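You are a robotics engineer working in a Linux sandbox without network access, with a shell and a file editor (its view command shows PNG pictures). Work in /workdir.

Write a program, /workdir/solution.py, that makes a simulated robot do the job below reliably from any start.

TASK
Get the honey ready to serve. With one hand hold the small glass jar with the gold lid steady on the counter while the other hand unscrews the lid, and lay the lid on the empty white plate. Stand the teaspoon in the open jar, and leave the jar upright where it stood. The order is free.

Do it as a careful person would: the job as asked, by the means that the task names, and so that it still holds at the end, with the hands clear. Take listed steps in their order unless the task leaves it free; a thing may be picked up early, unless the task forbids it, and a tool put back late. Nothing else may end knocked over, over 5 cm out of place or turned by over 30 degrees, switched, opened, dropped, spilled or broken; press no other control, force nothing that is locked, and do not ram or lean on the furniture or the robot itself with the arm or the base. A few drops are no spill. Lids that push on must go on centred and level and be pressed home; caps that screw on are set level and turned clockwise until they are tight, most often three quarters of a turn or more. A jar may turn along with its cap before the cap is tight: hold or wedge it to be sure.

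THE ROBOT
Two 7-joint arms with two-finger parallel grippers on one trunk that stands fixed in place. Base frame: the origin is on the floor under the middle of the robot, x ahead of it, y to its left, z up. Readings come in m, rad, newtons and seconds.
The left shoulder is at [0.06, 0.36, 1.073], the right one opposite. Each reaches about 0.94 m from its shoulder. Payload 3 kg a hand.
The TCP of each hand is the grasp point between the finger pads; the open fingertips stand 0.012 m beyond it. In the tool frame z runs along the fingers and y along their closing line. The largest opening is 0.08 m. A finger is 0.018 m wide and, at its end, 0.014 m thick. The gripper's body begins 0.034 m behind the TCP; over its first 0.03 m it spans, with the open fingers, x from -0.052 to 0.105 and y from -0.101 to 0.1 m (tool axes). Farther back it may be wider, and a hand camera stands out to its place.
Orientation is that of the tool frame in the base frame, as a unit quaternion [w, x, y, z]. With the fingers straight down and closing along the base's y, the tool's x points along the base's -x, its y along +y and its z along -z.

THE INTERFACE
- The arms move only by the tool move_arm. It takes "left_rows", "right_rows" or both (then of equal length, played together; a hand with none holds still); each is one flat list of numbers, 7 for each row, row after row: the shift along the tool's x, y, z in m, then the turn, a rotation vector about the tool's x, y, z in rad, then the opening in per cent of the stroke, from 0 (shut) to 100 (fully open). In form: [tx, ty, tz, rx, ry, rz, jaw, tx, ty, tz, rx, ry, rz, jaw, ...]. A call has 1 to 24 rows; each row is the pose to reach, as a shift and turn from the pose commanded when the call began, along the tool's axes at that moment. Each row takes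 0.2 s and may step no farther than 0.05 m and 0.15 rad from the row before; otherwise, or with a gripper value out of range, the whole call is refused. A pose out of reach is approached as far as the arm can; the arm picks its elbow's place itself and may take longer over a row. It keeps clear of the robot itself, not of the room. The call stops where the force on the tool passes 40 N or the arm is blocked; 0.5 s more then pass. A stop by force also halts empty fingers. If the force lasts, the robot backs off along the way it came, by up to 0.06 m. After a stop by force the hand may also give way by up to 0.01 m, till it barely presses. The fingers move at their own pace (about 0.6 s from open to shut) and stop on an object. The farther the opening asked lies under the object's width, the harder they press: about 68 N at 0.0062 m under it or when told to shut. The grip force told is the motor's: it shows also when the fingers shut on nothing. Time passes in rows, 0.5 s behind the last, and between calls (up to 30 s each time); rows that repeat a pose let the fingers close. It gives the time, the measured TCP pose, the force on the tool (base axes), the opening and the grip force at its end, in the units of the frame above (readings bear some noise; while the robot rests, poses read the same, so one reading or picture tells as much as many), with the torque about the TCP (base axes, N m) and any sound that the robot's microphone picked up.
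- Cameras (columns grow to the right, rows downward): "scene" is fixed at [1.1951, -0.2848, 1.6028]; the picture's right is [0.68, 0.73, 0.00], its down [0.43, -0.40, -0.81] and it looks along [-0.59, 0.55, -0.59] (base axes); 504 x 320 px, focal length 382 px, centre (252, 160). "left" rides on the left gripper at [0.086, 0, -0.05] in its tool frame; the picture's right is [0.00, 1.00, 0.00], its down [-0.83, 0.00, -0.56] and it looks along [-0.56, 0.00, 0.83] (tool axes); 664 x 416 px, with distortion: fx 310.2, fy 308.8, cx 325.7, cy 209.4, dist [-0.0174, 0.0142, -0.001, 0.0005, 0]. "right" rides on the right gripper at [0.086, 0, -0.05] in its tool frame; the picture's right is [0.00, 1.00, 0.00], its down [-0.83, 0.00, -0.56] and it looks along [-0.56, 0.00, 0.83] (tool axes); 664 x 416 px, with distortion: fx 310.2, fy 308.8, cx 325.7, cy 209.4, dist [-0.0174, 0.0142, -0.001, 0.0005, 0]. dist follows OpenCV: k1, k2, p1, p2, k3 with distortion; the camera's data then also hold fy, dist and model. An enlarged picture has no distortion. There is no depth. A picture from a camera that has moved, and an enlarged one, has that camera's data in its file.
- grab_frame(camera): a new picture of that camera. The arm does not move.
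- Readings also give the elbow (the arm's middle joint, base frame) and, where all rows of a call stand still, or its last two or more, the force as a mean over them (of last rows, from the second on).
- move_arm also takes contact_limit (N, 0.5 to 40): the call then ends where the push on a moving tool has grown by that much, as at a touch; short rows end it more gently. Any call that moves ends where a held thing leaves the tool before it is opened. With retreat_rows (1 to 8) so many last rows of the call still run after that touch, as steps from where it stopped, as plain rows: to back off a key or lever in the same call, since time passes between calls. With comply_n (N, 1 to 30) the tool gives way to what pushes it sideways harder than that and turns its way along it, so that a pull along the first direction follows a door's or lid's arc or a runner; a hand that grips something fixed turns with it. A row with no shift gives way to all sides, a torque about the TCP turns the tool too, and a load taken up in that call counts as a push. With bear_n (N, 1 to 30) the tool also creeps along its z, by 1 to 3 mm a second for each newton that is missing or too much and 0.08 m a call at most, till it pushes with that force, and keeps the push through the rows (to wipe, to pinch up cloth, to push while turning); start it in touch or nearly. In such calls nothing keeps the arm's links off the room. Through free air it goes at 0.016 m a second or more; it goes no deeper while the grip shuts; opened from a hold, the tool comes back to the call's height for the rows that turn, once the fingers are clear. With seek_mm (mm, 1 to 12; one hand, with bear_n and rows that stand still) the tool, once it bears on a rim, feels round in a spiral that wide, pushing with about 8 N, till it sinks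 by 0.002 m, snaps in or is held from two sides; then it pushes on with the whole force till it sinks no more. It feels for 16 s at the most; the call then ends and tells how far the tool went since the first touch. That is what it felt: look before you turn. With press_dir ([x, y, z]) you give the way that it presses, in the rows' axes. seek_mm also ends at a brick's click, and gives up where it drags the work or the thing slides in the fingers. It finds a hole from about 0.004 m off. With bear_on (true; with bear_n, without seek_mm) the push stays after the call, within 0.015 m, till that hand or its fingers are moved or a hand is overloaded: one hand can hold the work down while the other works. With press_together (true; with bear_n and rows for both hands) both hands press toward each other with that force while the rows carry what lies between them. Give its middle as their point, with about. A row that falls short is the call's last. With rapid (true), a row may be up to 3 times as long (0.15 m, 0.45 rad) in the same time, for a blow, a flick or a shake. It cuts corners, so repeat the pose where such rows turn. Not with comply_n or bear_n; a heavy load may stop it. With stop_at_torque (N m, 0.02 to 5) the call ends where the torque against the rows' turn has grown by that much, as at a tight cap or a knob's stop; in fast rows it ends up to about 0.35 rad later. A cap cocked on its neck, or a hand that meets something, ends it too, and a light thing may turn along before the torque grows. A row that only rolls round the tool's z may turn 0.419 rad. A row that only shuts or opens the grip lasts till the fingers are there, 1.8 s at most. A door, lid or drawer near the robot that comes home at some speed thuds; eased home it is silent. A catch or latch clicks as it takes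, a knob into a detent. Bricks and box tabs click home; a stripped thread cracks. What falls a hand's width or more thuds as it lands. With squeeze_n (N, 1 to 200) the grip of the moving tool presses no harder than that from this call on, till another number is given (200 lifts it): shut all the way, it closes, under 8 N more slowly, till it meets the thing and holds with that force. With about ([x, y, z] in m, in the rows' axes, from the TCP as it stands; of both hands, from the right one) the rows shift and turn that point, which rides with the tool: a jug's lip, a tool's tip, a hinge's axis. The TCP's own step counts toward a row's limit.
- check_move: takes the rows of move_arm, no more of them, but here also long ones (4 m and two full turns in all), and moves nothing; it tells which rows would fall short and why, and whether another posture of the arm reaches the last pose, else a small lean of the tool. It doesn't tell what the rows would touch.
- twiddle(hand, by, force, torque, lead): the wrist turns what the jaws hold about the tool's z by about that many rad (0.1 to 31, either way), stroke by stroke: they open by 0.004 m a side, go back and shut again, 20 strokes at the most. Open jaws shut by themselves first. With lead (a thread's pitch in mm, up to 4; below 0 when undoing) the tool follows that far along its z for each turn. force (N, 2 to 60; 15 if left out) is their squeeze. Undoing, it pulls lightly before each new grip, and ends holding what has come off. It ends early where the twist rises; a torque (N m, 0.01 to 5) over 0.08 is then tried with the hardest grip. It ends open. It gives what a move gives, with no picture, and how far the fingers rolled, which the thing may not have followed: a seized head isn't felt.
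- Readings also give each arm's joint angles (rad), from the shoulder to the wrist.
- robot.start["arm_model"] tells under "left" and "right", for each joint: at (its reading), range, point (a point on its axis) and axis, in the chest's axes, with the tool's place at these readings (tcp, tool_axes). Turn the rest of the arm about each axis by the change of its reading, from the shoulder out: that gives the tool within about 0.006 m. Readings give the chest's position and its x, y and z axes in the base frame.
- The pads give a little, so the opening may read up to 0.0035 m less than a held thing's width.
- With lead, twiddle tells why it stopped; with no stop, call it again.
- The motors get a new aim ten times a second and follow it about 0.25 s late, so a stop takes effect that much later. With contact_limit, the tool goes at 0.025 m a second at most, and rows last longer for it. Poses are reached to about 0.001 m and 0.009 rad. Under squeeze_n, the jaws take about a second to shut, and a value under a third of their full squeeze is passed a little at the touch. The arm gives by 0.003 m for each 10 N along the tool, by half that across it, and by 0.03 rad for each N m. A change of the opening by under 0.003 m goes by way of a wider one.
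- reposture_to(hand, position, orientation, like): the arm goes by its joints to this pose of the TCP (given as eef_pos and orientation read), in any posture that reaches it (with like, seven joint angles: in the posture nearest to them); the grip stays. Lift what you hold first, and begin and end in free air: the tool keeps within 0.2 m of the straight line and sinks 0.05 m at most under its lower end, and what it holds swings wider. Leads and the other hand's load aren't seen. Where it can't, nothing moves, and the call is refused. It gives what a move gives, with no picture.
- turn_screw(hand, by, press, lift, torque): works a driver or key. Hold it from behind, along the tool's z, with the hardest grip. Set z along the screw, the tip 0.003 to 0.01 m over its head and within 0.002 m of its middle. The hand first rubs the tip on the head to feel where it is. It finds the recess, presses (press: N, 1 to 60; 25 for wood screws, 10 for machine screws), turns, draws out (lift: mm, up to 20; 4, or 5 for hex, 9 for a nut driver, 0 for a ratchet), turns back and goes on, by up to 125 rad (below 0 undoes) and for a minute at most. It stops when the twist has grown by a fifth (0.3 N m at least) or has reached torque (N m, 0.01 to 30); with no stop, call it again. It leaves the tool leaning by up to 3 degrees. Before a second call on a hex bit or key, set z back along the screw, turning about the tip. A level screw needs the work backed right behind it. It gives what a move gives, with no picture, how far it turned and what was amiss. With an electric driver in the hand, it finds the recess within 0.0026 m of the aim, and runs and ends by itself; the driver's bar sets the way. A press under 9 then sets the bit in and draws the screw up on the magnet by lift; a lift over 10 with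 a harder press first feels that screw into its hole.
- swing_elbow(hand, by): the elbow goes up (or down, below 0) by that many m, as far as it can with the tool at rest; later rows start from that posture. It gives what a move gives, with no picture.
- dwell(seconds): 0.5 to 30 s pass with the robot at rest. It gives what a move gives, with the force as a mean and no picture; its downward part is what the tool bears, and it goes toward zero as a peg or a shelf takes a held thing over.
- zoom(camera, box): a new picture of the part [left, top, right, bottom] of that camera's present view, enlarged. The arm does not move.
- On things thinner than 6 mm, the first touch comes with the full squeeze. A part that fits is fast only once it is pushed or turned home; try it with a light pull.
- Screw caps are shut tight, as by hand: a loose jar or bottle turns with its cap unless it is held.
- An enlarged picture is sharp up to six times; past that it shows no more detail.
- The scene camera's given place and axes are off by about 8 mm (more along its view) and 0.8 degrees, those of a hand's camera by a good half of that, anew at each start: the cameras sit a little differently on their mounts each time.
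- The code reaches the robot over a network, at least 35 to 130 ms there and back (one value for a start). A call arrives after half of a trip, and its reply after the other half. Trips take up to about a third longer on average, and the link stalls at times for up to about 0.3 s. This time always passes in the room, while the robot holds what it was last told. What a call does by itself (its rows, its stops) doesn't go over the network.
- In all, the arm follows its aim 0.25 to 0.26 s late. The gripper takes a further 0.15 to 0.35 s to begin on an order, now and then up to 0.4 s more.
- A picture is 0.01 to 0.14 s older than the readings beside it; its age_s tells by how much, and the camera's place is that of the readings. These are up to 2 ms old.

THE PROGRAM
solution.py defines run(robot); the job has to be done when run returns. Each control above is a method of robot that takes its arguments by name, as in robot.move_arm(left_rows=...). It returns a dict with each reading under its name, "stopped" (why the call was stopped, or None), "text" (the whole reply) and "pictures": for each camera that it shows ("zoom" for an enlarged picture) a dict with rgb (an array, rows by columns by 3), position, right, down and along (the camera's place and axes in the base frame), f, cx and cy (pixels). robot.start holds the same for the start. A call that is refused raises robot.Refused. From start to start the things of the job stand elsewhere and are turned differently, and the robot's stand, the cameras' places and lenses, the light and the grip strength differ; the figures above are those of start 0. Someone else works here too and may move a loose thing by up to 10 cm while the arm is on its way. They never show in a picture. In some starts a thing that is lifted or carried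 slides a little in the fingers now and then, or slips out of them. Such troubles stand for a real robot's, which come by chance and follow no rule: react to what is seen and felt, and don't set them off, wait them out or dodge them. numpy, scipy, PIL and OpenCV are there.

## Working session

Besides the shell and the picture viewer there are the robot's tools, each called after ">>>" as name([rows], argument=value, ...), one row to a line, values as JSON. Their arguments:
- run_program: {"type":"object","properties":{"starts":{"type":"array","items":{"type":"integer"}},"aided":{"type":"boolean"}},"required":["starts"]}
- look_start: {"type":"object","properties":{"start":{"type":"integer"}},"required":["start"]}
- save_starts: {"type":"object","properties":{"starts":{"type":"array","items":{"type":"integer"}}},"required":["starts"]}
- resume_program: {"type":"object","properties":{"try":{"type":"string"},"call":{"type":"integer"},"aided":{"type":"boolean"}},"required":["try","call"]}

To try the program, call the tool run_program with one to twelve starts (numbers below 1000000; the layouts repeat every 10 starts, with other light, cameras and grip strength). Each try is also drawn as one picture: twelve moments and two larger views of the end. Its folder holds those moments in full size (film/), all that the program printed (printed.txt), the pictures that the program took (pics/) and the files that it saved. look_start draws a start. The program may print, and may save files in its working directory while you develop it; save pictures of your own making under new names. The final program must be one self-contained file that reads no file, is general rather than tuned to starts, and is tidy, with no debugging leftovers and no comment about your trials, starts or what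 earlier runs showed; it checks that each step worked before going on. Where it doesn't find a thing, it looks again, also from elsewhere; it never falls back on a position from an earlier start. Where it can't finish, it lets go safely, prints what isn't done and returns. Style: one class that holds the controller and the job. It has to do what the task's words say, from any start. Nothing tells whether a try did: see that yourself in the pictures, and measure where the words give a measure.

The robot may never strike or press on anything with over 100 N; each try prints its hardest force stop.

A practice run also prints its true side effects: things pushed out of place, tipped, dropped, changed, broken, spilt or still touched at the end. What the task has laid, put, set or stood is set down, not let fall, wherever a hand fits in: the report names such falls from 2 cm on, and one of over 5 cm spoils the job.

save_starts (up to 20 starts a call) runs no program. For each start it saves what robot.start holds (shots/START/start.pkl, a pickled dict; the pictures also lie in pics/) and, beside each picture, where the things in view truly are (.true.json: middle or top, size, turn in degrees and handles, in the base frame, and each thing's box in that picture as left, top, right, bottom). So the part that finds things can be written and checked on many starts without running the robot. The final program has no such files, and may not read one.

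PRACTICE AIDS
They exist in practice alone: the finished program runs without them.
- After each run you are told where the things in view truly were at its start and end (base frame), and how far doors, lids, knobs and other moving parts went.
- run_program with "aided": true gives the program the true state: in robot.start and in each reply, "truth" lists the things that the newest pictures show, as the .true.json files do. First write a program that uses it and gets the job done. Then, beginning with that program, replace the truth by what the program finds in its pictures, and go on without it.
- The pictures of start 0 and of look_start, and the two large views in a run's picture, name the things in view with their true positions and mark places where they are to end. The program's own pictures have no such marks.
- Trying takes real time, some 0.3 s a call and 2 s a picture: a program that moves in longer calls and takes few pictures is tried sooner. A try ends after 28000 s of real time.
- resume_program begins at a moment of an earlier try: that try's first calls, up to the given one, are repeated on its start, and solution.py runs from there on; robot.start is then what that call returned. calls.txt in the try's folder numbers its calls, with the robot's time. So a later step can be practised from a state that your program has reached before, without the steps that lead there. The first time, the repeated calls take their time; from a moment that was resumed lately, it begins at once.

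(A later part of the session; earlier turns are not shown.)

```bash
cd /workdir; cat src/00_head.py src/10_kin.py src/20_motion.py src/30_camera.py
```

```text
"""Open the honey jar, lay its lid on the plate and stand the teaspoon in the jar."""
import itertools
from types import SimpleNamespace

import cv2
import numpy as np
from scipy.optimize import least_squares
from scipy.spatial.transform import Rotation

HANDS = ("left", "right")
CAMERAS = HANDS + ("scene",)
SIDE = {"left": 1, "right": -1}
OTHER = {"left": "right", "right": "left"}
UP = np.array([0.0, 0.0, 1.0])

# The part of the room that is mapped (least x and y, size in x and y) and a first guess of its height.
AREA_CORNER, AREA_SIZE = np.array([0.25, -0.75]), np.array([1.1, 1.6])
AREA_MIDDLE = AREA_CORNER + AREA_SIZE / 2
USUAL_COUNTER, FARTHEST = 0.9, 1.1
MAP_CELL, CLUTTER_HEIGHT = 0.01, 0.12

# Sizes of the things, in m.
JAR_RADIUS, JAR_HEIGHT, JAR_FLOOR, MOUTH_RADIUS = 0.035, 0.096, 0.004, 0.027
LID_RADIUS, LID_HEIGHT, LID_TOP, THREAD_PITCH = 0.030, 0.014, 0.099, 0.004
PLATE_RADIUS, PLATE_HEIGHT, PLATE_WELL, PLATE_FOOT = 0.099, 0.020, 0.006, 0.047
SPOON_LENGTH, SPOON_HEIGHT = 0.140, 0.014
BULK = {"jar": (JAR_RADIUS, LID_TOP), "plate": (PLATE_RADIUS, PLATE_HEIGHT), "lid": (LID_RADIUS, PLATE_HEIGHT),
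        "spoon": (0.015, SPOON_HEIGHT)}

# The gripper as balls in the tool frame: x, y, z, radius.
HAND_BALLS = np.array(
    [(0, y, z, 0.025) for y in (-0.078, -0.04, 0, 0.04, 0.078) for z in (-0.06, -0.085)]
    + [(-0.034, 0, -0.055, 0.019), (0.093, 0, -0.067, 0.021), (0.05, 0, -0.09, 0.02),
       (0, -0.058, -0.122, 0.032), (0, 0.09, -0.1, 0.015)])
OPENING = 0.08
FINGER_TIP, FINGER_HALF_WIDTH, FINGER_THICKNESS = 0.012, 0.009, 0.014
CAMERA_AT, CAMERA_DIP = np.array([0.086, 0.0, -0.05]), 34.0

# Poses of the left hand that show the counter, mirrored for the right: x, y, azimuth, pitch, camera up.
TOUR = ((0.62, 0.36, -70, 90, False), (0.55, 0.27, 80, 56, True), (0.78, 0.14, 10, 56, True),
        (0.52, 0.07, 10, 56, True))
# The jar is held from the side, under its shoulder; the lid slantwise, so that the hands clear each other.
HOLD_PITCH, HOLD_HEIGHT, LID_PITCH, WIDEST_SWING = 8, 0.06, 55, 35
# Where both hands can work best.
WORK_SPOT = (0.58, 0.0)
# Ways to take the spoon's handle: the hand's lean from upright, and whether its camera is over the bowl.
SPOON_GRIPS = ((25, True), (40, True), (10, True), (25, False), (10, False))
LEVER_GRIP, SPOON_PIVOT = (44, True), np.array([0.0, 0.0, 0.006])
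SQUEEZE, BACK_OFF, HOVER, CARRY_LIFT = 60, 0.075, 0.16, 0.02
MOST_STEPS, MOST_FAILURES_IN_A_ROW = 70, 4


class Setback(Exception):
    """A step did not work out; it may be tried again after a new look."""


class HoneyJob:
    """Controller, perception and job of the two-armed robot."""

    def __init__(self, robot):
        self.robot = robot
        self.state = dict(robot.start)
        self.rng = np.random.default_rng(0)
        self.chains = {hand: self.read_chain(hand) for hand in HANDS}
        self.jaw = {hand: OPENING for hand in HANDS}
        self.load = {hand: np.zeros((0, 4)) for hand in HANDS}
        self.mounts = {camera: np.zeros(6) for camera in CAMERAS}
        self.counter = USUAL_COUNTER
        self.bare = np.zeros(self.window(None, 0, MAP_CELL).shape[:2], bool)
        self.room = np.zeros(self.bare.shape)
        self.front = AREA_CORNER[0]
        # Where each thing is (the spoon with its azimuth), its bulk, and which things want a new look near where.
        self.at, self.things, self.unsure = {}, {}, {}
        self.false_spoons = []
        self.held, self.grip_width = dict.fromkeys(HANDS), dict.fromkeys(HANDS)
        self.spoon_in_hand, self.tries_with_spoon = None, 0
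        self.homes = {}
        self.lid_turned = self.plate_turned = 0
        self.surveyed = self.jar_open = self.lid_set_down = self.spoon_stands = self.inspected = False

    # ------------------------------------------------------------ geometry

    @staticmethod
    def heading(azimuth):
        """Level unit vector at that many degrees from the base's x."""
        return np.array([np.cos(np.radians(azimuth)), np.sin(np.radians(azimuth)), 0.0])

    @staticmethod
    def turn(axis, degrees):
        return Rotation.from_rotvec(np.radians(degrees) * np.asarray(axis, float)).as_matrix()

    @classmethod
    def aim(cls, azimuth, pitch, camera_up=True):
        """Tool axes with the fingers along azimuth, pitched down, and closing level."""
        ahead, pitch = cls.heading(azimuth), np.radians(pitch)
        z = np.cos(pitch) * ahead - np.sin(pitch) * UP
        x = (np.sin(pitch) * ahead + np.cos(pitch) * UP) * (1 if camera_up else -1)
        return np.column_stack([x, np.cross(z, x), z])

    def spot(self, xy, height=0.0):
        """The point that high over the counter."""
        return np.array([xy[0], xy[1], self.counter + height])

    # ---------------------------------------------------------- kinematics

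    def read_chain(self, hand):
        model = self.robot.start["arm_model"][hand]
        chest = np.array(self.robot.start["chest position"])
        chest_axes = np.array(self.robot.start["chest axes"])
        axes = np.array(model["axis"]) @ chest_axes
        axes /= np.linalg.norm(axes, axis=1, keepdims=True)
        low, high = np.array(model["range"]).T
        tool = Rotation.from_matrix((np.array(model["tool_axes"]) @ chest_axes).T).as_matrix()
        return {"at": np.array(model["at"]), "low": low, "high": high, "axes": axes, "tool": tool,
                "points": chest + np.array(model["point"]) @ chest_axes,
                "tcp": chest + np.array(model["tcp"]) @ chest_axes,
                "skew": np.cross(np.eye(3)[None], axes[:, None, :])}

    def forward(self, hand, joints):
        """TCP places, tool axes, joint points and joint axes for rows of joint angles."""
        chain = self.chains[hand]
        change = np.atleast_2d(joints) - chain["at"]
        count = len(change)
        spin, shift = np.broadcast_to(np.eye(3), (count, 3, 3)), np.zeros((count, 3))
        points, axes = np.empty((count, 7, 3)), np.empty((count, 7, 3))
        for j, (point, axis, skew) in enumerate(zip(chain["points"], chain["axes"], chain["skew"])):
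            points[:, j], axes[:, j] = spin @ point + shift, spin @ axis
            angle = change[:, j, None, None]
            spin = spin @ (np.eye(3) + np.sin(angle) * skew + (1 - np.cos(angle)) * (skew @ skew))
            shift = points[:, j] - spin @ point
        return spin @ chain["tcp"] + shift, spin @ chain["tool"], points, axes

    def inverse(self, hand, place, tool, joints, steps):
        """Joint angles near the given ones for these poses, and which of them arrive."""
        chain = self.chains[hand]
        for step in range(steps + 1):
            tcp, now, points, axes = self.forward(hand, joints)
            twist = Rotation.from_matrix(tool @ now.transpose(0, 2, 1)).as_rotvec()
            error = np.hstack([place - tcp, 0.25 * twist])
            if step == steps:
                return joints, np.linalg.norm(error, axis=1) < 0.0015
            jacobian = np.concatenate([np.cross(axes, tcp[:, None] - points), 0.25 * axes], axis=2)
            normal = jacobian.transpose(0, 2, 1) @ jacobian + 2e-4 * np.eye(6)
            change = (jacobian @ np.linalg.solve(normal, error[..., None]))[..., 0]
            change *= np.minimum(1, 0.4 / (np.abs(change).max(axis=1, keepdims=True) + 1e-9))
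            joints = np.clip(joints + change, chain["low"] + 0.03, chain["high"] - 0.03)

    def balls(self, hand, joints, jaw=None):
        """Balls round the arm, and round the hand with its load: (centres, radii) of each."""
        tcp, tool, points, axes = self.forward(hand, joints)
        shoulder, elbow, wrist = points[:, 1], points[:, 3], points[:, 5]
        hinge, inward, fingers = axes[:, 3], -SIDE[hand] * axes[:, 5], tool[:, :, 2]
        back = axes[:, 4] * np.sign(np.sum(axes[:, 4] * (elbow - wrist), axis=1))[:, None]
        arm = [((shoulder + elbow) / 2, 0.07), (elbow + 0.06 * hinge, 0.06), (elbow - 0.06 * hinge, 0.06),
               (wrist + 0.28 * back, 0.06), (wrist + 0.21 * back + 0.02 * inward, 0.06),
               (wrist + 0.14 * back + 0.07 * inward, 0.042), (wrist + 0.07 * back + 0.085 * inward, 0.042),
               (wrist + 0.08 * inward, 0.054), (wrist + 0.03 * inward, 0.056), (wrist - 0.008 * inward, 0.052),
               (tcp - 0.25 * fingers, 0.047), (tcp - 0.2 * fingers, 0.046), (tcp - 0.145 * fingers, 0.046)]
        half = (self.jaw[hand] if jaw is None else jaw) / 2
        local = np.vstack([HAND_BALLS, self.load[hand]]
                          + [[(0, side * (half + 0.007), 0, 0.011), (0, side * (half + 0.012), -0.022, 0.012)]
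                             for side in (-1, 1)])
        return ((np.stack([centre for centre, _ in arm], axis=1), np.array([radius for _, radius in arm])),
                (tcp[:, None] + local[:, :3] @ tool.transpose(0, 2, 1), local[:, 3]))

    def whole_arm(self, hand, joints=None, with_hand=True):
        """Centres and radii of all balls of an arm in one posture."""
        parts = self.balls(hand, self.joints(hand) if joints is None else joints)[:1 + with_hand]
        return np.vstack([centres[0] for centres, _ in parts]), np.concatenate([radii for _, radii in parts])

    @staticmethod
    def gap_to_posts(centres, radii, posts):
        """Least gap of each set of balls to upright cylinders (x, y, radius, top)."""
        if len(posts) == 0:
            return np.ones(len(centres))
        posts = np.array(posts)
        out = np.linalg.norm(centres[:, :, None, :2] - posts[:, :2], axis=3) - posts[:, 2]
        over = centres[:, :, None, 2] - posts[:, 3]
        return (np.hypot(np.maximum(out, 0), np.maximum(over, 0)) - radii[:, None]).min(axis=(1, 2))

    def room_at(self, points):
        """Level distance of points from the nearest part of the counter that is not known to be free."""
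        cells = np.clip(np.rint((points[..., :2] - AREA_CORNER) / MAP_CELL), 0, np.array(self.room.shape[::-1]) - 1)
        return self.room[cells[..., 1].astype(int), cells[..., 0].astype(int)]

    def clearance(self, hand, joints, touching=(), jaw=None, other=None):
        """Least gaps of the arm's links and of the hand to everything that is known.

        The hand may touch what `touching` names. `other` is the other arm's
        posture if not its present one, or False if it will be out of the way.
        """
        gaps = []
        for (centres, radii), skip in zip(self.balls(hand, joints, jaw), ((), touching)):
            posts = [post for name, thing in self.things.items() if name not in skip for post in thing]
            gap = self.gap_to_posts(centres, radii, posts)
            over_clutter = np.maximum(centres[..., 2] - self.counter - CLUTTER_HEIGHT, 0)
            gap = np.minimum(gap, (np.hypot(self.room_at(centres), over_clutter) - radii).min(axis=1))
            if "counter" not in skip:
                gap = np.minimum(gap, (centres[..., 2] - radii).min(axis=1) - self.counter)
            if other is not False:
                far, far_radii = self.whole_arm(OTHER[hand], other, "hand" not in skip)
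                square = (centres ** 2).sum(axis=2)[..., None] + (far ** 2).sum(axis=1) - 2 * centres @ far.T
                gap = np.minimum(gap, (np.sqrt(np.abs(square)) - radii[:, None] - far_radii).min(axis=(1, 2)))
            gaps.append(gap)
        return gaps

    def comfort(self, hand, joints, **setting):
        """1 for a posture with room all round, below 0 for one that must not be taken."""
        chain = self.chains[hand]
        arm_gap, hand_gap = self.clearance(hand, joints, **setting)
        to_limit = np.minimum(joints - chain["low"], chain["high"] - joints).min(axis=1)
        return np.minimum.reduce([(arm_gap - 0.015) / 0.03, (hand_gap - 0.003) / 0.015, (to_limit - 0.08) / 0.2,
                                  (joints[:, 3] - 0.55) / 0.35, np.ones(len(joints))])

    def rate(self, hand, paths, start=None, seeds=14, **setting):
        """Follow each path (equally many poses) with the arm, from its best posture or from `start`.

        Gives each path's score (below 0 if it can't be followed) and its joint angles at every pose.
        """
        chain = self.chains[hand]
        places = np.array([[place for place, _ in path] for path in paths])
        tools = np.array([[tool for _, tool in path] for path in paths])
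        if start is None:
            spread = self.rng.uniform(-1, 1, (seeds, 7)) * [0.9, 0.4, 1.1, 0.5, 2.6, 0.9, 2.6]
            start = np.vstack([self.joints(hand), np.array([0.3, 0.2, 0, 1.8, 0, 1.2, -0.7]) + spread])
        start = np.clip(np.atleast_2d(start), chain["low"], chain["high"])
        which, joints = np.repeat(np.arange(len(paths)), len(start)), np.tile(start, (len(paths), 1))
        least, trail = np.ones(len(which)), np.zeros((len(which), 0, 7))
        for k in range(places.shape[1]):
            if len(which):
                after, arrived = self.inverse(hand, places[which, k], tools[which, k], joints, 12 if k else 36)
                least = np.minimum(least, self.comfort(hand, after, **setting))
                keep = arrived & (least > 0) & ((k == 0) | (np.abs(after - joints).max(axis=1) < 1.0))
                trail = np.concatenate([trail, after[:, None]], axis=1)[keep]
                which, joints, least = which[keep], after[keep], least[keep]
        scores, postures = np.full(len(paths), -1.0), np.zeros((len(paths), places.shape[1], 7))
        if len(which):
            elbow_high = self.forward(hand, trail[:, 0])[2][:, 3, 2] - chain["points"][1, 2]
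            effort = np.abs(trail[:, 0] - self.joints(hand)).sum(axis=1) * (0.08 if self.held[hand] else 0.02)
            liking = least + 0.5 * elbow_high - 0.1 * trail[:, 0, 2] ** 2 - effort
            for n in np.argsort(liking):
                scores[which[n]], postures[which[n]] = 2 + least[n] - effort[n], trail[n]
        return scores, postures

    def choose(self, hand, paths, merit=0.0, **setting):
        """Index and joint angles of the best path, or None."""
        scores, postures = self.rate(hand, paths, **setting)
        if scores.max() <= 0:
            return None
        best = int(np.argmax(np.where(scores > 0, scores + merit, -np.inf)))
        return best, postures[best]

    # -------------------------------------------------------------- motion

    def call(self, control, **arguments):
        reply = getattr(self.robot, control)(**arguments)
        self.state.update(reply)
        return reply

    def joints(self, hand):
        return np.array(self.state[hand + "_joint angles"])

    def pose(self, hand):
        w, x, y, z = self.state[hand + "_orientation"]
        return np.array(self.state[hand + "_eef_pos"]), Rotation.from_quat([x, y, z, w]).as_matrix()

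    def width(self, hand):
        return self.state[hand + "_gripper_width"]

    @staticmethod
    def between(first, last, step=0.04, turn=0.12):
        """Evenly spaced poses after the first up to the last."""
        twist = Rotation.from_matrix(first[1].T @ last[1]).as_rotvec()
        count = int(max(1, np.ceil(np.linalg.norm(last[0] - first[0]) / step), np.ceil(np.linalg.norm(twist) / turn)))
        return [(first[0] + part * (last[0] - first[0]), first[1] @ Rotation.from_rotvec(part * twist).as_matrix())
                for part in np.arange(1, count + 1) / count]

    def along(self, corners, step):
        """Closely spaced poses through several corners, after the first."""
        return [pose for first, last in zip(corners, corners[1:]) for pose in self.between(first, last, step)]

    def play(self, hand, poses, **options):
        """Run through closely spaced poses; gives why the robot stopped early, or None."""
        place, tool = self.pose(hand)
        for first in range(0, len(poses), 24):
            batch = poses[first:first + 24]
            rows = [float(value) for to, axes in batch
                    for value in (*(tool.T @ (to - place)), *Rotation.from_matrix(tool.T @ axes).as_rotvec(),
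                                  100 * self.jaw[hand] / OPENING)]
            stopped = self.call("move_arm", **{hand + "_rows": rows}, **options)["stopped"]
            if stopped:
                return stopped
            place, tool = batch[-1]
        return None

    def move(self, hand, place, tool=None, step=0.03, turn=0.12, **options):
        """Straight line to a pose; gives why the robot stopped early, or None."""
        now = self.pose(hand)
        poses = self.between(now, (place, now[1] if tool is None else tool), step, turn)
        return self.play(hand, poses + poses[-1:], **options)

    def shift(self, hand, by, **options):
        return self.move(hand, self.pose(hand)[0] + by, **options)

    def set_jaw(self, hand, opening, squeeze=200):
        """Open or shut the fingers in place; gives the width they end at."""
        self.jaw[hand] = opening
        self.play(hand, [self.pose(hand)] * 4, squeeze_n=squeeze)
        return self.width(hand)

    def edge_risk(self, points):
        """0 where a thing that falls stays on the counter, rising to 1 over the counter's edge."""
        return np.maximum(1 - (points[..., 0] - self.front) / (0.06 + 0.8 * (points[..., 2] - self.counter)), 0)

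    def route(self, hand, goal, boldness):
        """Postures that lead to the goal with room to spare, a load low and over the counter; or None."""
        chain, start = self.chains[hand], self.joints(hand)
        vias = start + self.rng.uniform(0.1, 0.9, (160, 2, 1)).cumsum(axis=1) / 1.5 * (goal - start)
        vias += self.rng.normal(0, boldness, (160, 1, 7)) * self.rng.uniform(0.2, 1, (160, 1, 1))
        vias[:, :, 1] -= self.rng.uniform(0, 0.6, (160, 1))
        vias[0] = [start + (goal - start) / 3, goal - (goal - start) / 3]
        vias = np.clip(vias, chain["low"] + 0.06, chain["high"] - 0.06)
        corners = np.concatenate([np.tile(start, (160, 1, 1)), vias, np.tile(goal, (160, 1, 1))], axis=1)
        legs = np.diff(corners, axis=1)
        samples = corners[:, :-1, None] + np.linspace(0.1, 1, 10)[:, None] * legs[:, :, None]
        from_ends = [np.abs(samples - end).max(axis=3).reshape(160, -1) for end in (start, goal)]
        at_ends = np.minimum(*self.clearance(hand, np.array([start, goal])))
        wanted = np.minimum.reduce([gap - 0.004 + 0.04 * far for gap, far in zip(at_ends, from_ends)]).clip(None, 0.05)
        lengths = np.linalg.norm(legs * [1.5, 1.5, 1.2, 1.2, 0.8, 0.8, 0.4], axis=2).sum(axis=1)
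        if self.held[hand]:
            places, tools, _, _ = self.forward(hand, samples.reshape(-1, 7))
            loads = (places + tools @ self.load[hand][-1, :3]).reshape(160, -1, 3)
            lengths += 20 * loads[..., 2].mean(axis=1) + 15 * self.edge_risk(loads).mean(axis=1)
        for group in np.split(np.argsort(lengths), [1, 20, 60]):
            gaps = np.minimum(*self.clearance(hand, samples[group].reshape(-1, 7))).reshape(len(group), -1)
            for n in group[(gaps >= wanted[group]).all(axis=1)]:
                return corners[n, [0, 3]] if n == 0 else corners[n]
        return None

    def travel(self, hand, goal):
        """Go through free air to a posture, by the joints."""
        stride = 0.7
        for boldness in (0.2, 0.4, 0.4, 0.7, 0.7, 1.0):
            corners = self.route(hand, goal, boldness)
            if corners is None:
                continue
            try:
                for first, last in zip(corners, corners[1:]):
                    count = int(np.ceil(np.abs((last - first) * [1, 1, 1, 1, 0.7, 0.7, 0.4]).max() / stride + 1e-6))
                    for joints in np.linspace(first, last, count + 1)[1:]:
                        self.reposture(hand, joints)
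                return
            except self.robot.Refused:
                stride *= 0.6
        raise Setback(f"no free way for the {hand} arm")

    def reposture(self, hand, joints):
        place, tool, _, _ = self.forward(hand, joints)
        x, y, z, w = Rotation.from_matrix(tool[0]).as_quat().tolist()
        reply = self.call("reposture_to", hand=hand, position=place[0].tolist(), orientation=[w, x, y, z],
                          like=joints.tolist())
        self.check_hold(hand)
        if reply["stopped"]:
            raise Setback(f"the {hand} arm was stopped on its way: {reply['stopped']}")

    def go_to_best(self, hand, poses, merit=0.0):
        """Travel to the best of several poses in free air; gives its index."""
        choice = self.choose(hand, [[pose] for pose in poses], merit)
        if choice is None:
            raise Setback(f"the {hand} arm reaches none of the wanted poses")
        self.travel(hand, choice[1][0])
        return choice[0]

    def park(self, hand):
        """Take an arm up and out of the other's way."""
        if self.held[hand] == "jar":
            self.let_go(hand)
        place = self.spot((0.42, 0.42 * SIDE[hand]), 0.34)
        if np.linalg.norm(self.pose(hand)[0] - place) > 0.02:
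            self.go_to_best(hand, [(place, self.aim(0, 90, camera_up=False))])

    # ------------------------------------------------------------- cameras

    def read_picture(self, camera, picture):
        """A view: the picture, its camera's data and the balls of the robot that may hide things."""
        fingers = [self.pose(hand)[0] + self.pose(hand)[1] @ (0, side * (self.width(hand) / 2 + out), back)
                   for hand in HANDS for side in (-1, 1)
                   for out, back in ((0.006, 0.004), (0.008, -0.01), (0.014, -0.024), (0.018, -0.038))]
        centres, radii = zip(*(self.whole_arm(hand) for hand in HANDS), (fingers, np.full(len(fingers), 0.0135)))
        view = SimpleNamespace(
            camera=camera, rgb=np.ascontiguousarray(picture["rgb"]), position=np.array(picture["position"]),
            axes=np.column_stack([picture["right"], picture["down"], picture["along"]]),
            focal=np.array([picture["f"], picture.get("fy") or picture["f"]]),
            centre=np.array([picture["cx"], picture["cy"]]) - 0.5,
            lens=np.array(picture["dist"] if picture.get("dist") is not None else np.zeros(5), float))
        view.size = np.array(view.rgb.shape[1::-1])
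        view.reach = self.sight_range(view, np.vstack(centres), np.concatenate(radii))
        return view

    def sight_range(self, view, centres, radii):
        """How far each pixel sees before one of these balls is in the way."""
        coarse = view.size // 4
        pixels = (np.dstack(np.meshgrid(*map(np.arange, coarse))).reshape(-1, 2) + 0.5) * view.size / coarse
        eye, rays = self.rays(view, pixels)
        apart = np.linalg.norm(centres - eye, axis=1) > radii + 0.025
        away, radii = centres[apart] - eye, radii[apart]
        ranges = np.linalg.norm(away, axis=1)
        reach = np.where(rays @ away.T > np.sqrt(ranges ** 2 - radii ** 2), ranges, 9.0).min(axis=1)
        reach = cv2.erode(reach.reshape(coarse[::-1]).astype(np.float32), np.ones((3, 3)))
        return cv2.resize(reach, view.size.tolist(), interpolation=cv2.INTER_NEAREST)

    def look(self, camera):
        self.call("dwell", seconds=0.5)
        return self.read_picture(camera, self.call("grab_frame", camera=camera)["pictures"][camera])

    def look_closer(self, view, point, size):
        """An enlarged picture, about that many m high, round a point in a view just taken."""
        half = size / 2 * view.focal[0] / np.linalg.norm(point - view.position) * view.size / view.size[1]
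        half = np.minimum(half, view.size / 2)
        middle = np.clip(self.project(view, point), half, view.size - half)
        reply = self.call("zoom", camera=view.camera, box=[*(middle - half).tolist(), *(middle + half).tolist()])
        return self.read_picture(view.camera, reply["pictures"]["zoom"])

    def look_from_afar(self, place, size=0.34):
        return self.look_closer(self.look("scene"), self.spot(place), size)

    def eye(self, view):
        """Place and axes of a view's camera, corrected for how it sits on its mount."""
        mount = self.mounts[view.camera]
        return view.position + view.axes @ mount[:3], view.axes @ Rotation.from_rotvec(mount[3:]).as_matrix()

    def project(self, view, points):
        """Pixels of points in the base frame; those behind the camera land outside the picture."""
        eye, axes = self.eye(view)
        local = (np.asarray(points) - eye) @ axes
        x, y = np.moveaxis(np.clip(local[..., :2] / np.maximum(local[..., 2:], 1e-6), -1.6, 1.6), -1, 0)
        k1, k2, p1, p2, k3 = view.lens
        square = x * x + y * y
        radial = 1 + square * (k1 + square * (k2 + square * k3))
        bent = np.stack([x * radial + 2 * p1 * x * y + p2 * (square + 2 * x * x),
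                         y * radial + 2 * p2 * x * y + p1 * (square + 2 * y * y)], axis=-1)
        return np.where(square[..., None] < 2.4, bent * view.focal + view.centre, -1e4)

    def rays(self, view, pixels):
        """The camera's place and unit vectors from it through the pixels."""
        eye, axes = self.eye(view)
        flat = (np.asarray(pixels, float) - view.centre) / view.focal
        flat = cv2.undistortPoints(flat.reshape(-1, 1, 2), np.eye(3), view.lens)[:, 0]
        rays = np.column_stack([flat, np.ones(len(flat))]) @ axes.T
        return eye, rays / np.linalg.norm(rays, axis=1, keepdims=True)

    def on_level(self, view, pixels, height=0.0):
        """Where the pixels' rays meet the level that high over the counter."""
        eye, rays = self.rays(view, pixels)
        return eye + rays * ((self.counter + height - eye[2]) / np.minimum(rays[:, 2], -1e-3))[:, None]

    def grid(self, corner, size, cell, height=0.0):
        """Points of a level grid; rows run along y and columns along x."""
        x, y = np.meshgrid(*(start + np.arange(round(extent / cell)) * cell for start, extent in zip(corner, size)))
        return np.dstack([x, y, np.full_like(x, self.counter + height)])

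    def sample(self, view, image, points):
        """An image of this view at a grid of points, and which of them are in sight."""
        pixels = self.project(view, points).astype(np.float32)
        ranges = np.linalg.norm(points - view.position, axis=-1)
        return (cv2.remap(image, pixels, None, cv2.INTER_LINEAR, borderMode=cv2.BORDER_REPLICATE),
                cv2.remap(view.reach, pixels, None, cv2.INTER_NEAREST) > ranges)

    def coarseness(self, view, points):
        """About how much of the counter one pixel covers at these points, in m."""
        away = points - self.eye(view)[0]
        depth = np.maximum(away @ view.axes[:, 2], 1e-3)
        return depth / view.focal[0] * np.sqrt(depth / np.abs(away[..., 2]))

    def landmarks(self, view):
        """Pixels and descriptors of the specks on the counter, described as seen from above."""
        cell = 0.0015
        points = self.grid(AREA_CORNER, AREA_SIZE, cell)
        gray, seen = self.sample(view, cv2.cvtColor(view.rgb, cv2.COLOR_RGB2GRAY), points)
        seen = cv2.erode((seen & (self.coarseness(view, points) < 0.004)).astype(np.uint8), np.ones((9, 9)))
        sift = cv2.SIFT_create(2500, contrastThreshold=0.02)
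        specks = {speck.pt: cv2.KeyPoint(*speck.pt, speck.size, 0) for speck in sift.detect(gray, seen)}
        specks, descriptors = sift.compute(gray, list(specks.values()))
        if len(specks) < 2:
            return np.zeros((0, 2)), np.zeros((0, 128), np.float32)
        places = AREA_CORNER + (np.array([speck.pt for speck in specks]) - 0.25) * cell
        return self.project(view, np.column_stack([places, np.full(len(places), self.counter)])), descriptors

    def pair_up(self, views):
        """For each two views, the pixels in both of specks that they share."""
        pairs = []
        marks = [(view, *self.landmarks(view)) for view in views]
        for (first, pixels, looks), (second, others, other_looks) in itertools.combinations(marks, 2):
            if min(len(pixels), len(others)) < 12:
                continue
            found = np.array([(best.queryIdx, best.trainIdx) for best, rival
                              in cv2.BFMatcher().knnMatch(looks, other_looks, k=2)
                              if best.distance < 0.75 * rival.distance]).reshape(-1, 2)
            if len(found) >= 12:
                here, there = pixels[found[:, 0]], others[found[:, 1]]
                _, agree = cv2.estimateAffine2D(self.on_level(first, here)[:, :2] * 1000,
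                                                self.on_level(second, there)[:, :2] * 1000, ransacReprojThreshold=3)
                agree = np.flatnonzero(agree)
                if len(agree) >= 12:
                    agree = self.rng.permutation(agree)[:80]
                    pairs.append((first, here[agree], second, there[agree]))
        return pairs

    def calibrate(self, views):
        """Fit the counter's height and the cameras' mounts so that the views agree on the counter."""
        pairs = self.pair_up(views)
        if not pairs:
            raise Setback("the views have nothing in common")

        def misfit(values):
            self.counter = values[0]
            self.mounts = dict(zip(CAMERAS, values[1:].reshape(-1, 6)))
            errors = [values[1:] / np.tile([0.005] * 3 + [0.01] * 3, len(CAMERAS))]
            for first, here, second, there in pairs:
                one, two = self.on_level(first, here), self.on_level(second, there)
                blur = np.hypot(self.coarseness(first, one), self.coarseness(second, two))
                errors.append(((one - two)[:, :2] / blur[:, None]).ravel())
            return np.concatenate(errors)

        start = np.concatenate([[self.counter]] + [self.mounts[camera] for camera in CAMERAS])
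        return misfit(least_squares(misfit, start, loss="soft_l1", x_scale=0.01).x)
```

```bash
cd /workdir; cat src/35_find.py src/40_track.py
```

```text
    # ------------------------------------------------------ finding things

    @staticmethod
    def offsets(cell, reach):
        """The x and y of a square stencil's cells from its middle."""
        steps = np.arange(-round(reach / cell), round(reach / cell) + 1) * cell
        return np.meshgrid(steps, steps)

    @staticmethod
    def blur(image, sigma):
        return cv2.GaussianBlur(image, (0, 0), sigma)

    @staticmethod
    def mean_under(image, seen, stencil, share=0.6):
        """Mean of what is seen under the stencil at each cell; NaN where less than that share is seen."""
        stencil, seen = (stencil / stencil.sum()).astype(np.float32), seen.astype(np.float32)
        cover = cv2.filter2D(seen, -1, stencil, borderType=cv2.BORDER_CONSTANT)
        total = cv2.filter2D(image * seen, -1, stencil, borderType=cv2.BORDER_CONSTANT)
        return total / np.where(cover > share, cover, np.nan)

    @staticmethod
    def peak(scores, points):
        """The highest score and its x and y."""
        scores = np.nan_to_num(scores, nan=-1.0)
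        best = np.unravel_index(np.argmax(scores), scores.shape)
        return float(scores[best]), points[best][:2]

    @staticmethod
    def brightness(view):
        return np.log(cv2.cvtColor(view.rgb, cv2.COLOR_RGB2GRAY).astype(np.float32) + 10)

    @staticmethod
    def yellowness(view):
        red, green, blue = cv2.split(np.log(view.rgb.astype(np.float32) + 8))
        tint = green - blue - 0.5 * abs(red - green)
        return np.clip((tint - np.percentile(tint, 30)) / 0.5, 0, 1)

    def window(self, near, reach, cell, height=0.0):
        """A grid round a place, or over the whole area."""
        if near is None:
            return self.grid(AREA_CORNER, AREA_SIZE, cell, height)
        return self.grid(near[:2] - reach, (2 * reach, 2 * reach), cell, height)

    def blend(self, views, points, measure):
        """Mean of measure(view) over the views, the sharper ones counting more, and where any sees well."""
        total, weights, well_seen = 0.0, 1e-9, False
        for view in views:
            values, seen = measure(view)
            coarseness = self.coarseness(view, points)
            weight = seen * (0.001 / coarseness) ** 3
            total, weights = total + values * weight, weights + weight
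            well_seen = well_seen | (seen & (coarseness < 0.003))
        return (total / weights).astype(np.float32), well_seen

    def map_counter(self, views):
        """Note where the counter is bare: only there do views from different places show the same specks."""
        points = self.window(None, 0, 0.002)
        total, squares, weights, weight_squares = np.zeros((4, *points.shape[:2]), np.float32)
        for view in views:
            bright, seen = self.sample(view, self.brightness(view), points)
            seen &= self.blur((bright > np.log(252)).astype(np.float32), 3) < 0.1
            specks = self.blur(bright, 1.5) - self.blur(bright, 4)
            weight = (seen * np.clip(2 - self.coarseness(view, points) / 0.003, 0, 1)).astype(np.float32)
            specks *= weight / np.sqrt(self.blur(specks ** 2, 5) + 0.015 ** 2)
            total, squares = total + specks, squares + specks ** 2
            weights, weight_squares = weights + weight, weight_squares + weight ** 2
        agreement = self.blur(total ** 2 - squares, 7) / (self.blur(weights ** 2 - weight_squares, 7) + 0.1)
        bare = cv2.resize(agreement, self.bare.shape[::-1], interpolation=cv2.INTER_AREA) > 0.35
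        bare = cv2.morphologyEx(bare.astype(np.uint8), cv2.MORPH_OPEN, np.ones((5, 5)))
        self.bare = cv2.morphologyEx(bare, cv2.MORPH_CLOSE, np.ones((5, 5))) > 0
        self.front = np.percentile(self.window(None, 0, MAP_CELL)[self.bare, 0], 1)

    def find_lid(self, views, top, near=None):
        """Middle of the gold lid whose top is that high over the counter, or None."""
        cell = 0.002
        points = self.window(near, 0.2, cell, top - LID_HEIGHT / 2)
        gold, seen = self.blend(views, points, lambda view: self.sample(view, self.yellowness(view), points))
        radius = np.hypot(*self.offsets(cell, 0.06))
        score, middle = self.peak(self.mean_under(gold, seen, radius < LID_RADIUS, 0.45) - 1.5
                                  * self.mean_under(gold, seen, abs(radius - 0.053) < 0.007, 0.3), points)
        self.debug = [score]
        if score < 0.35:
            return None
        cell = 0.0004
        points = self.window(middle, 0.08, cell, top)
        x, y = self.offsets(cell, 0.066)

        def fit(view):
            away = self.eye(view)[0] - self.spot(middle, top)
            outline = np.minimum.reduce([
                np.hypot(x - away[0] * part, y - away[1] * part) - (LID_RADIUS - 0.0008) * (1 - part)
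                for part in np.linspace(0, LID_HEIGHT / (away[2] + LID_HEIGHT), 8)])
            gold, seen = self.sample(view, self.yellowness(view), points)
            edge = (self.mean_under(gold, seen, abs(outline + 0.002) < 0.002, 0.5)
                    - self.mean_under(gold, seen, abs(outline - 0.002) < 0.002, 0.5))
            self.debug.append(self.peak(edge, points)[0])
            return self.peak(edge, points)

        fits = map(fit, sorted(views, key=lambda view: self.coarseness(view, self.spot(middle, top))))
        return next((exact for score, exact in fits if score > 0.3 and np.linalg.norm(exact - middle) < 0.015), None)

    def find_plate(self, views, near=None):
        """Middle of the plain bright disc of the plate's size, or None."""
        cell = 0.002
        points = self.window(near, 0.26, cell, PLATE_HEIGHT)

        def measure(view):
            bright, seen = self.sample(view, self.blur(self.brightness(view), 0.6), points)
            fine = self.blur(bright, 1.0) - self.blur(bright, 2.5)
            return np.array([self.blur(bright, 1.0) - self.blur(bright, 8), np.minimum(abs(fine) / 0.02, 1)]), seen

        (step, specks), seen = self.blend(views, points, measure)
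        radius = np.hypot(*self.offsets(cell, 0.14))
        rim = (self.mean_under(step, seen, abs(radius - PLATE_RADIUS + 0.004) < 0.003, 0.4)
               - self.mean_under(step, seen, abs(radius - PLATE_RADIUS - 0.004) < 0.003, 0.4))
        plain = (self.mean_under(specks, seen, abs(radius - 0.125) < 0.015, 0.3)
                 - self.mean_under(specks, seen, radius < 0.08, 0.3))
        score, middle = self.peak(np.where(plain > 0.25, rim, 0), points)
        self.debug = (score, self.peak(plain, points)[0], rim, plain, points)
        return middle if score > 0.2 else None

    def edge_marks(self, view, points, sigma, faint):
        """The lie of edges on a grid, as cosine and sine of twice their normal's angle; faint ones count less."""
        bright, seen = self.sample(view, self.brightness(view), points)
        dy, dx = np.gradient(self.blur(bright, sigma))
        energy = dx * dx + dy * dy + faint ** 2
        return np.array([(dx * dx - dy * dy) / energy, 2 * dx * dy / energy]), seen

    def lengthwise(self, straight, slanted, azimuth):
        """How much such edges run along an azimuth."""
        cos, sin, _ = self.heading(2 * azimuth).astype(np.float32)
        return -cos * straight - sin * slanted

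    def find_mouth(self, views, near=None):
        """Middle of the open jar, by the crisp ring of its mouth, or None."""
        cell = 0.0007 if near is not None else 0.001
        points = self.window(near, 0.17, cell, JAR_HEIGHT)
        (straight, slanted), seen = self.blend(views, points, lambda view: self.edge_marks(view, points, 0.7, 0.04))
        x, y = self.offsets(cell, 0.03)
        ring, angle = abs(np.hypot(x, y) - 0.0255) < 0.002, 2 * np.arctan2(y, x)
        edges = sum(cv2.filter2D(marks * seen, -1, (ring * way / ring.sum()).astype(np.float32))
                    for marks, way in ((straight, np.cos(angle)), (slanted, np.sin(angle))))
        score, middle = self.peak(edges, points)
        self.debug = score
        return middle if score > 0.3 else None

    def spoon_marks(self, view, points):
        """Darkness, glints and the lie of edges on a grid, each against its surroundings."""
        rows, columns = points.shape[:2]
        fine = cv2.resize(points, (2 * columns, 2 * rows), interpolation=cv2.INTER_LINEAR)
        bright, seen = self.sample(view, self.brightness(view), fine)
        dull = cv2.morphologyEx(bright, cv2.MORPH_OPEN, cv2.getStructuringElement(cv2.MORPH_ELLIPSE, (9, 9)))
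        dy, dx = np.gradient(self.blur(bright, 0.9))
        energy = self.blur(dx * dx + dy * dy, 2) + 0.015 ** 2
        marks = np.dstack([-dull, np.minimum(bright - dull, 0.5), (dx * dx - dy * dy) / energy, 2 * dx * dy / energy])
        marks = cv2.resize(marks, (columns, rows), interpolation=cv2.INTER_AREA)
        seen = cv2.erode(seen[::2, ::2].astype(np.float32), np.ones((3, 3)))
        marks -= self.blur(marks * seen[..., None], 15) / (self.blur(seen, 15)[..., None] + 1e-6)
        marks[..., 0] = np.clip(marks[..., 0], -0.15, 0.5)
        return np.moveaxis(marks, 2, 0), seen > 0

    def past_jar(self, view):
        """The view without what the jar hides."""
        balls = np.array([self.spot(self.at["jar"], height) for height in (0.02, 0.05, 0.08)])
        reach = np.minimum(view.reach, self.sight_range(view, balls, np.full(3, JAR_RADIUS + 0.005)))
        return SimpleNamespace(**{**vars(view), "reach": reach})

    def find_spoon(self, views, near=None):
        """The x and y of the lying spoon's middle and the azimuth from its handle to its bowl, or None."""
        cell = 0.002
        points = self.window(near, 0.2, cell, SPOON_HEIGHT / 2)
        points = points[:, (points[0, :, 0] > self.front + 0.01) & (points[0, :, 0] < FARTHEST)]
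        (dark, glints, straight, slanted), seen = self.blend(
            views, points, lambda view: self.spoon_marks(self.past_jar(view), points))
        seen &= self.room_at(points) > 0
        x, y = self.offsets(cell, 0.09)
        beliefs = [(place, -0.7) for place in self.false_spoons]
        if "spoon" in self.things:
            beliefs.append((self.at["spoon"], 0.5))

        def fit(azimuth):
            cos, sin, _ = self.heading(azimuth)
            along, across = x * cos + y * sin, abs(y * cos - x * sin)
            oval = np.hypot((along - 0.0485) / 0.0215, across / 0.0145)
            shaft = (along > -SPOON_LENGTH / 2) & (along < 0.024)
            bowl, handle = (self.mean_under(marks, seen, inside, 0.8) - self.mean_under(marks, seen, beside, 0.5)
                            for marks, inside, beside in (
                                (4 * dark + 12 * glints, oval < 1, abs(oval - 1.6) < 0.3),
                                (3 * dark + 8 * glints + 3 * self.lengthwise(straight, slanted, azimuth),
                                 shaft * np.clip(3 - across / cell, 0, 1), shaft & (abs(across - 0.0125) < 0.0035))))
            scores = np.minimum(bowl, handle) + 0.3 * np.maximum(bowl, handle)
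            self.maps[azimuth] = scores.copy(), points
            for place, bonus in beliefs:
                if self.heading(place[2]) @ self.heading(azimuth) > 0.97:
                    scores += bonus * (np.linalg.norm(points[..., :2] - place[:2], axis=2) < 0.02)
            return (*self.peak(scores, points), azimuth)

        self.maps = {}
        rough = max(map(fit, range(0, 360, 6)), key=lambda result: result[0])[2]
        score, middle, azimuth = max(map(fit, rough + np.arange(-4, 5)), key=lambda result: result[0])
        self.debug = score
        return np.append(middle, azimuth) if score > (1.5 if near is None else 2.0) else None

    def spoon_in_jar(self, view):
        """Whether a view from above shows crisp detail inside the jar and a handle that hides part of its rim."""
        radii = np.arange(0.004, 0.031, 0.0003)
        ways = np.array([self.heading(azimuth) for azimuth in range(-4, 364)])
        points = self.spot(self.at["jar"], JAR_HEIGHT) + ways[:, None] * radii[:, None]
        bright = self.brightness(view)
        detail, _ = self.sample(view, abs(self.blur(bright, 1.2) - self.blur(bright, 2.5)), points[:, radii < 0.019])
        rim, _ = self.sample(view, self.blur(bright, 0.7), points[:, radii > 0.022])
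        rings = np.convolve(abs(np.diff(rim, axis=1)).mean(axis=1), np.ones(9), "valid")
        self.debug = np.percentile(detail, 95), np.median(detail), rings.min() / np.median(rings)
        return bool(np.percentile(detail, 95) > 0.03 and rings.min() < 0.45 * np.median(rings))

    def find_held_tip(self, empty, view, pose):
        """The held spoon's tip in the tool frame, or None, by the detail that it adds to a still camera's view."""
        change = self.brightness(view) - self.brightness(empty)
        change = abs(self.blur(change, 0.8) - self.blur(change, 2.5))
        noise = np.percentile(change, 30) * 2
        change = np.clip((self.blur(change, 1.2) - noise) / (0.02 + noise), 0, 1)
        length = np.linalg.norm(self.spoon_in_hand - SPOON_PIVOT)
        backs, across = np.meshgrid(np.arange(0.004, 0.08, 0.002), np.arange(-14, 15) * 0.002, indexing="ij")
        bowl, fits = backs[:, 0] < 0.038, []
        for angle in np.arctan2(*self.spoon_in_hand[::2]) + np.radians(np.arange(-70, 45)):
            way, aside = np.array([np.sin(angle), 0, np.cos(angle)]), np.array([np.cos(angle), 0, -np.sin(angle)])
            local = SPOON_PIVOT + (length - backs)[..., None] * way + across[..., None] * aside
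            strip, _ = self.sample(view, change, pose[0] + local @ pose[1].T)
            stands_out = strip[bowl, 11:18].mean() - max(strip[bowl, :4].mean(), strip[bowl, -4:].mean())
            fits.append((stands_out * strip[~bowl, 9:20].max(axis=1).mean(), SPOON_PIVOT + length * way))
        score, tip = max(fits, key=lambda fit: fit[0])
        self.debug = score
        self.maps = change
        return tip if score > 0.3 else None

    def find(self, name, views, near=None):
        if name == "jar":
            return self.find_mouth(views, near) if self.jar_open else self.find_lid(views, LID_TOP, near)
        if name == "lid":
            return self.find_lid(views, LID_HEIGHT + PLATE_WELL / 2, near)
        return self.find_plate(views, near) if name == "plate" else self.find_spoon(views, near)

    # ------------------------------------------------------- keeping track

    def note(self, name, place, margin=0.04):
        """Remember where a thing is, and its bulk as upright cylinders; the counter round it counts as free."""
        self.at[name] = place
        self.unsure.pop(name, None)
        radius, top = BULK[name]
        middles = [place] if name != "spoon" else [place[:2] + along * self.heading(place[2])[:2]
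                                                   for along in np.linspace(-0.056, 0.056, 5)]
        self.things[name] = [(*middle, radius, self.counter + top) for middle in middles]
        if name == "jar" and self.spoon_stands:
            self.things[name].append((*place, 0.045, self.counter + SPOON_LENGTH + 0.005))
        cells = self.window(None, 0, MAP_CELL)[..., :2]
        for middle in middles:
            self.bare |= np.linalg.norm(cells - middle, axis=2) < radius + margin
        free = (self.bare | (cells[..., 0] < self.front + 0.04)).astype(np.uint8)
        self.room = cv2.distanceTransform(free, cv2.DIST_L2, 5) * MAP_CELL

    def apart(self, name, place):
        return np.linalg.norm(self.at[name][:2] - place[:2])

    def room_for(self, name, places):
        """Level gap from each of these places to the other things and the clutter."""
        spots = np.array([self.spot(place) for place in places])
        posts = [post for other, thing in self.things.items() if other != name for post in thing]
        return np.minimum(self.gap_to_posts(spots[:, None], np.zeros(1), posts), self.room_at(spots))

    def free_spots(self, name, near, wanted_gap):
        """Free places on the counter: those near `near`, with room all round and clear of the edge first."""
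        spots = self.grid((self.front + 0.08, -0.36), (0.85 - self.front - 0.08, 0.76), 0.04).reshape(-1, 3)[:, :2]
        gaps = self.room_for(name, spots)
        costs = (np.linalg.norm(spots - near[:2], axis=1) - 2 * np.minimum(gaps, wanted_gap)
                 - 1.5 * np.minimum(spots[:, 0] - self.front, wanted_gap))
        return [spots[n] for n in np.argsort(costs) if gaps[n] > 0.09]

    def free_hands(self):
        return [hand for hand in HANDS if not self.held[hand]]

    def holder_of(self, name):
        return next((hand for hand in HANDS if self.held[hand] == name), None)

    def tour(self, stray=0.0):
        """Views of the whole counter within reach, from places up to `stray` off the usual ones."""
        views = []
        for hand in self.free_hands():
            if not self.held[OTHER[hand]]:
                self.park(OTHER[hand])
            for x, y, azimuth, pitch, camera_up in TOUR:
                place = self.spot((x, y * SIDE[hand]) + self.rng.uniform(-stray, stray, 2), 0.31)
                choice = self.choose(hand, [[(place, self.aim(azimuth * SIDE[hand], pitch, camera_up))]])
                if choice is not None:
                    self.travel(hand, choice[1][0])
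                    views.append(self.look(hand))
        return views

    @staticmethod
    def viewpoint(target, tool, distance):
        """The pose with these tool axes from which the hand's camera has the target in the middle."""
        dip = np.radians(CAMERA_DIP)
        return target - tool @ (CAMERA_AT + distance * np.array([-np.sin(dip), 0, np.cos(dip)])), tool

    def look_at(self, place):
        """A list with a view of a place, as straight from above as a free hand can take it."""
        hands = sorted(self.free_hands(), key=lambda hand: -SIDE[hand] * place[1])
        for pitch, hand in itertools.product((90 - CAMERA_DIP, 40, 22), hands):
            in_the_way = len(hands) == 2 and np.linalg.norm(self.pose(OTHER[hand])[0][:2] - place) < 0.4
            paths = [[self.viewpoint(self.spot(place), self.aim(azimuth, pitch), 0.32)]
                     for azimuth in range(-150, 181, 30)]
            choice = self.choose(hand, paths, seeds=6, other=False if in_the_way else None)
            if choice is not None:
                if in_the_way:
                    self.park(OTHER[hand])
                self.travel(hand, choice[1][0])
                return [self.look(hand)]
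        return []

    def sight(self, name, view):
        """Take a last look at a thing; the step is off if the thing isn't where it was."""
        before = self.at[name]
        found = self.find(name, [view], before)
        if found is None:
            self.unsure[name] = before[:2]
            raise Setback(f"the {name} is not to be seen where it was")
        self.note(name, found)
        if self.apart(name, before) > 0.015 or name == "spoon" and np.cos(np.radians(found[2] - before[2])) < 0.97:
            raise Setback(f"the {name} is not where it was")

    def found_at_jar(self, name):
        """Look whether the lid is on the jar or the spoon in it, and note that."""
        views = self.look_at(self.at["jar"])
        if not views:
            raise Setback("no camera can look down on the jar")
        if name == "lid":
            self.jar_open = self.find_lid(views, LID_TOP, self.at["jar"]) is None
            return not self.jar_open
        closer = self.look_closer(views[0], self.spot(self.at["jar"], JAR_HEIGHT), 0.12)
        self.sight("jar", views[0])
        self.spoon_stands = self.spoon_in_jar(closer)
        self.note("jar", self.at["jar"])
        return self.spoon_stands

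    def searches(self, name, near):
        """Ever more views in which to look for a thing, and where in them: first round where it was."""
        views = []
        if name == "plate" and near is not None:
            views.append(self.look_from_afar(near))
            yield views, near
        for shift in ((0, 0), (0.09, 0.08), (0.06, -0.12), (-0.07, 0.02)) if near is not None else ():
            views += self.look_at(near + shift)
            if views:
                yield views, near
        yield views + self.tour(stray=0.05) + [self.look_from_afar(AREA_MIDDLE, 0.8)], None

    def locate(self):
        """Find a thing whose place is unsure."""
        name = next(name for name in BULK if name in self.unsure)
        near = self.unsure[name]
        if name in ("lid", "spoon") and near is not None and self.apart("jar", near) < 0.1:
            if self.jar_open and self.found_at_jar(name):
                del self.unsure[name]
                return
        for views, place in self.searches(name, near):
            found = self.find(name, views, place)
            if found is not None:
                return self.note(name, found)
        raise Setback(f"the {name} is not to be seen")

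    def survey(self):
        """Calibrate the cameras, map the counter and find the things."""
        views = [self.look(camera) for camera in CAMERAS] + [self.look_from_afar(AREA_MIDDLE, 0.6)]
        self.calibrate(views)
        views += self.tour()
        self.calibrate(views)
        self.map_counter(views)
        self.unsure = dict.fromkeys(("jar", "plate", "spoon"))
        self.surveyed = True
        for name in list(self.unsure):
            found = self.find(name, views)
            if found is None:
                return
            self.note(name, found, margin=0.04 + BULK[name][1])

    def inspect(self):
        self.unsure.update({name: self.at[name] for name in ("jar", "plate", "lid")})
        self.inspected = True
```

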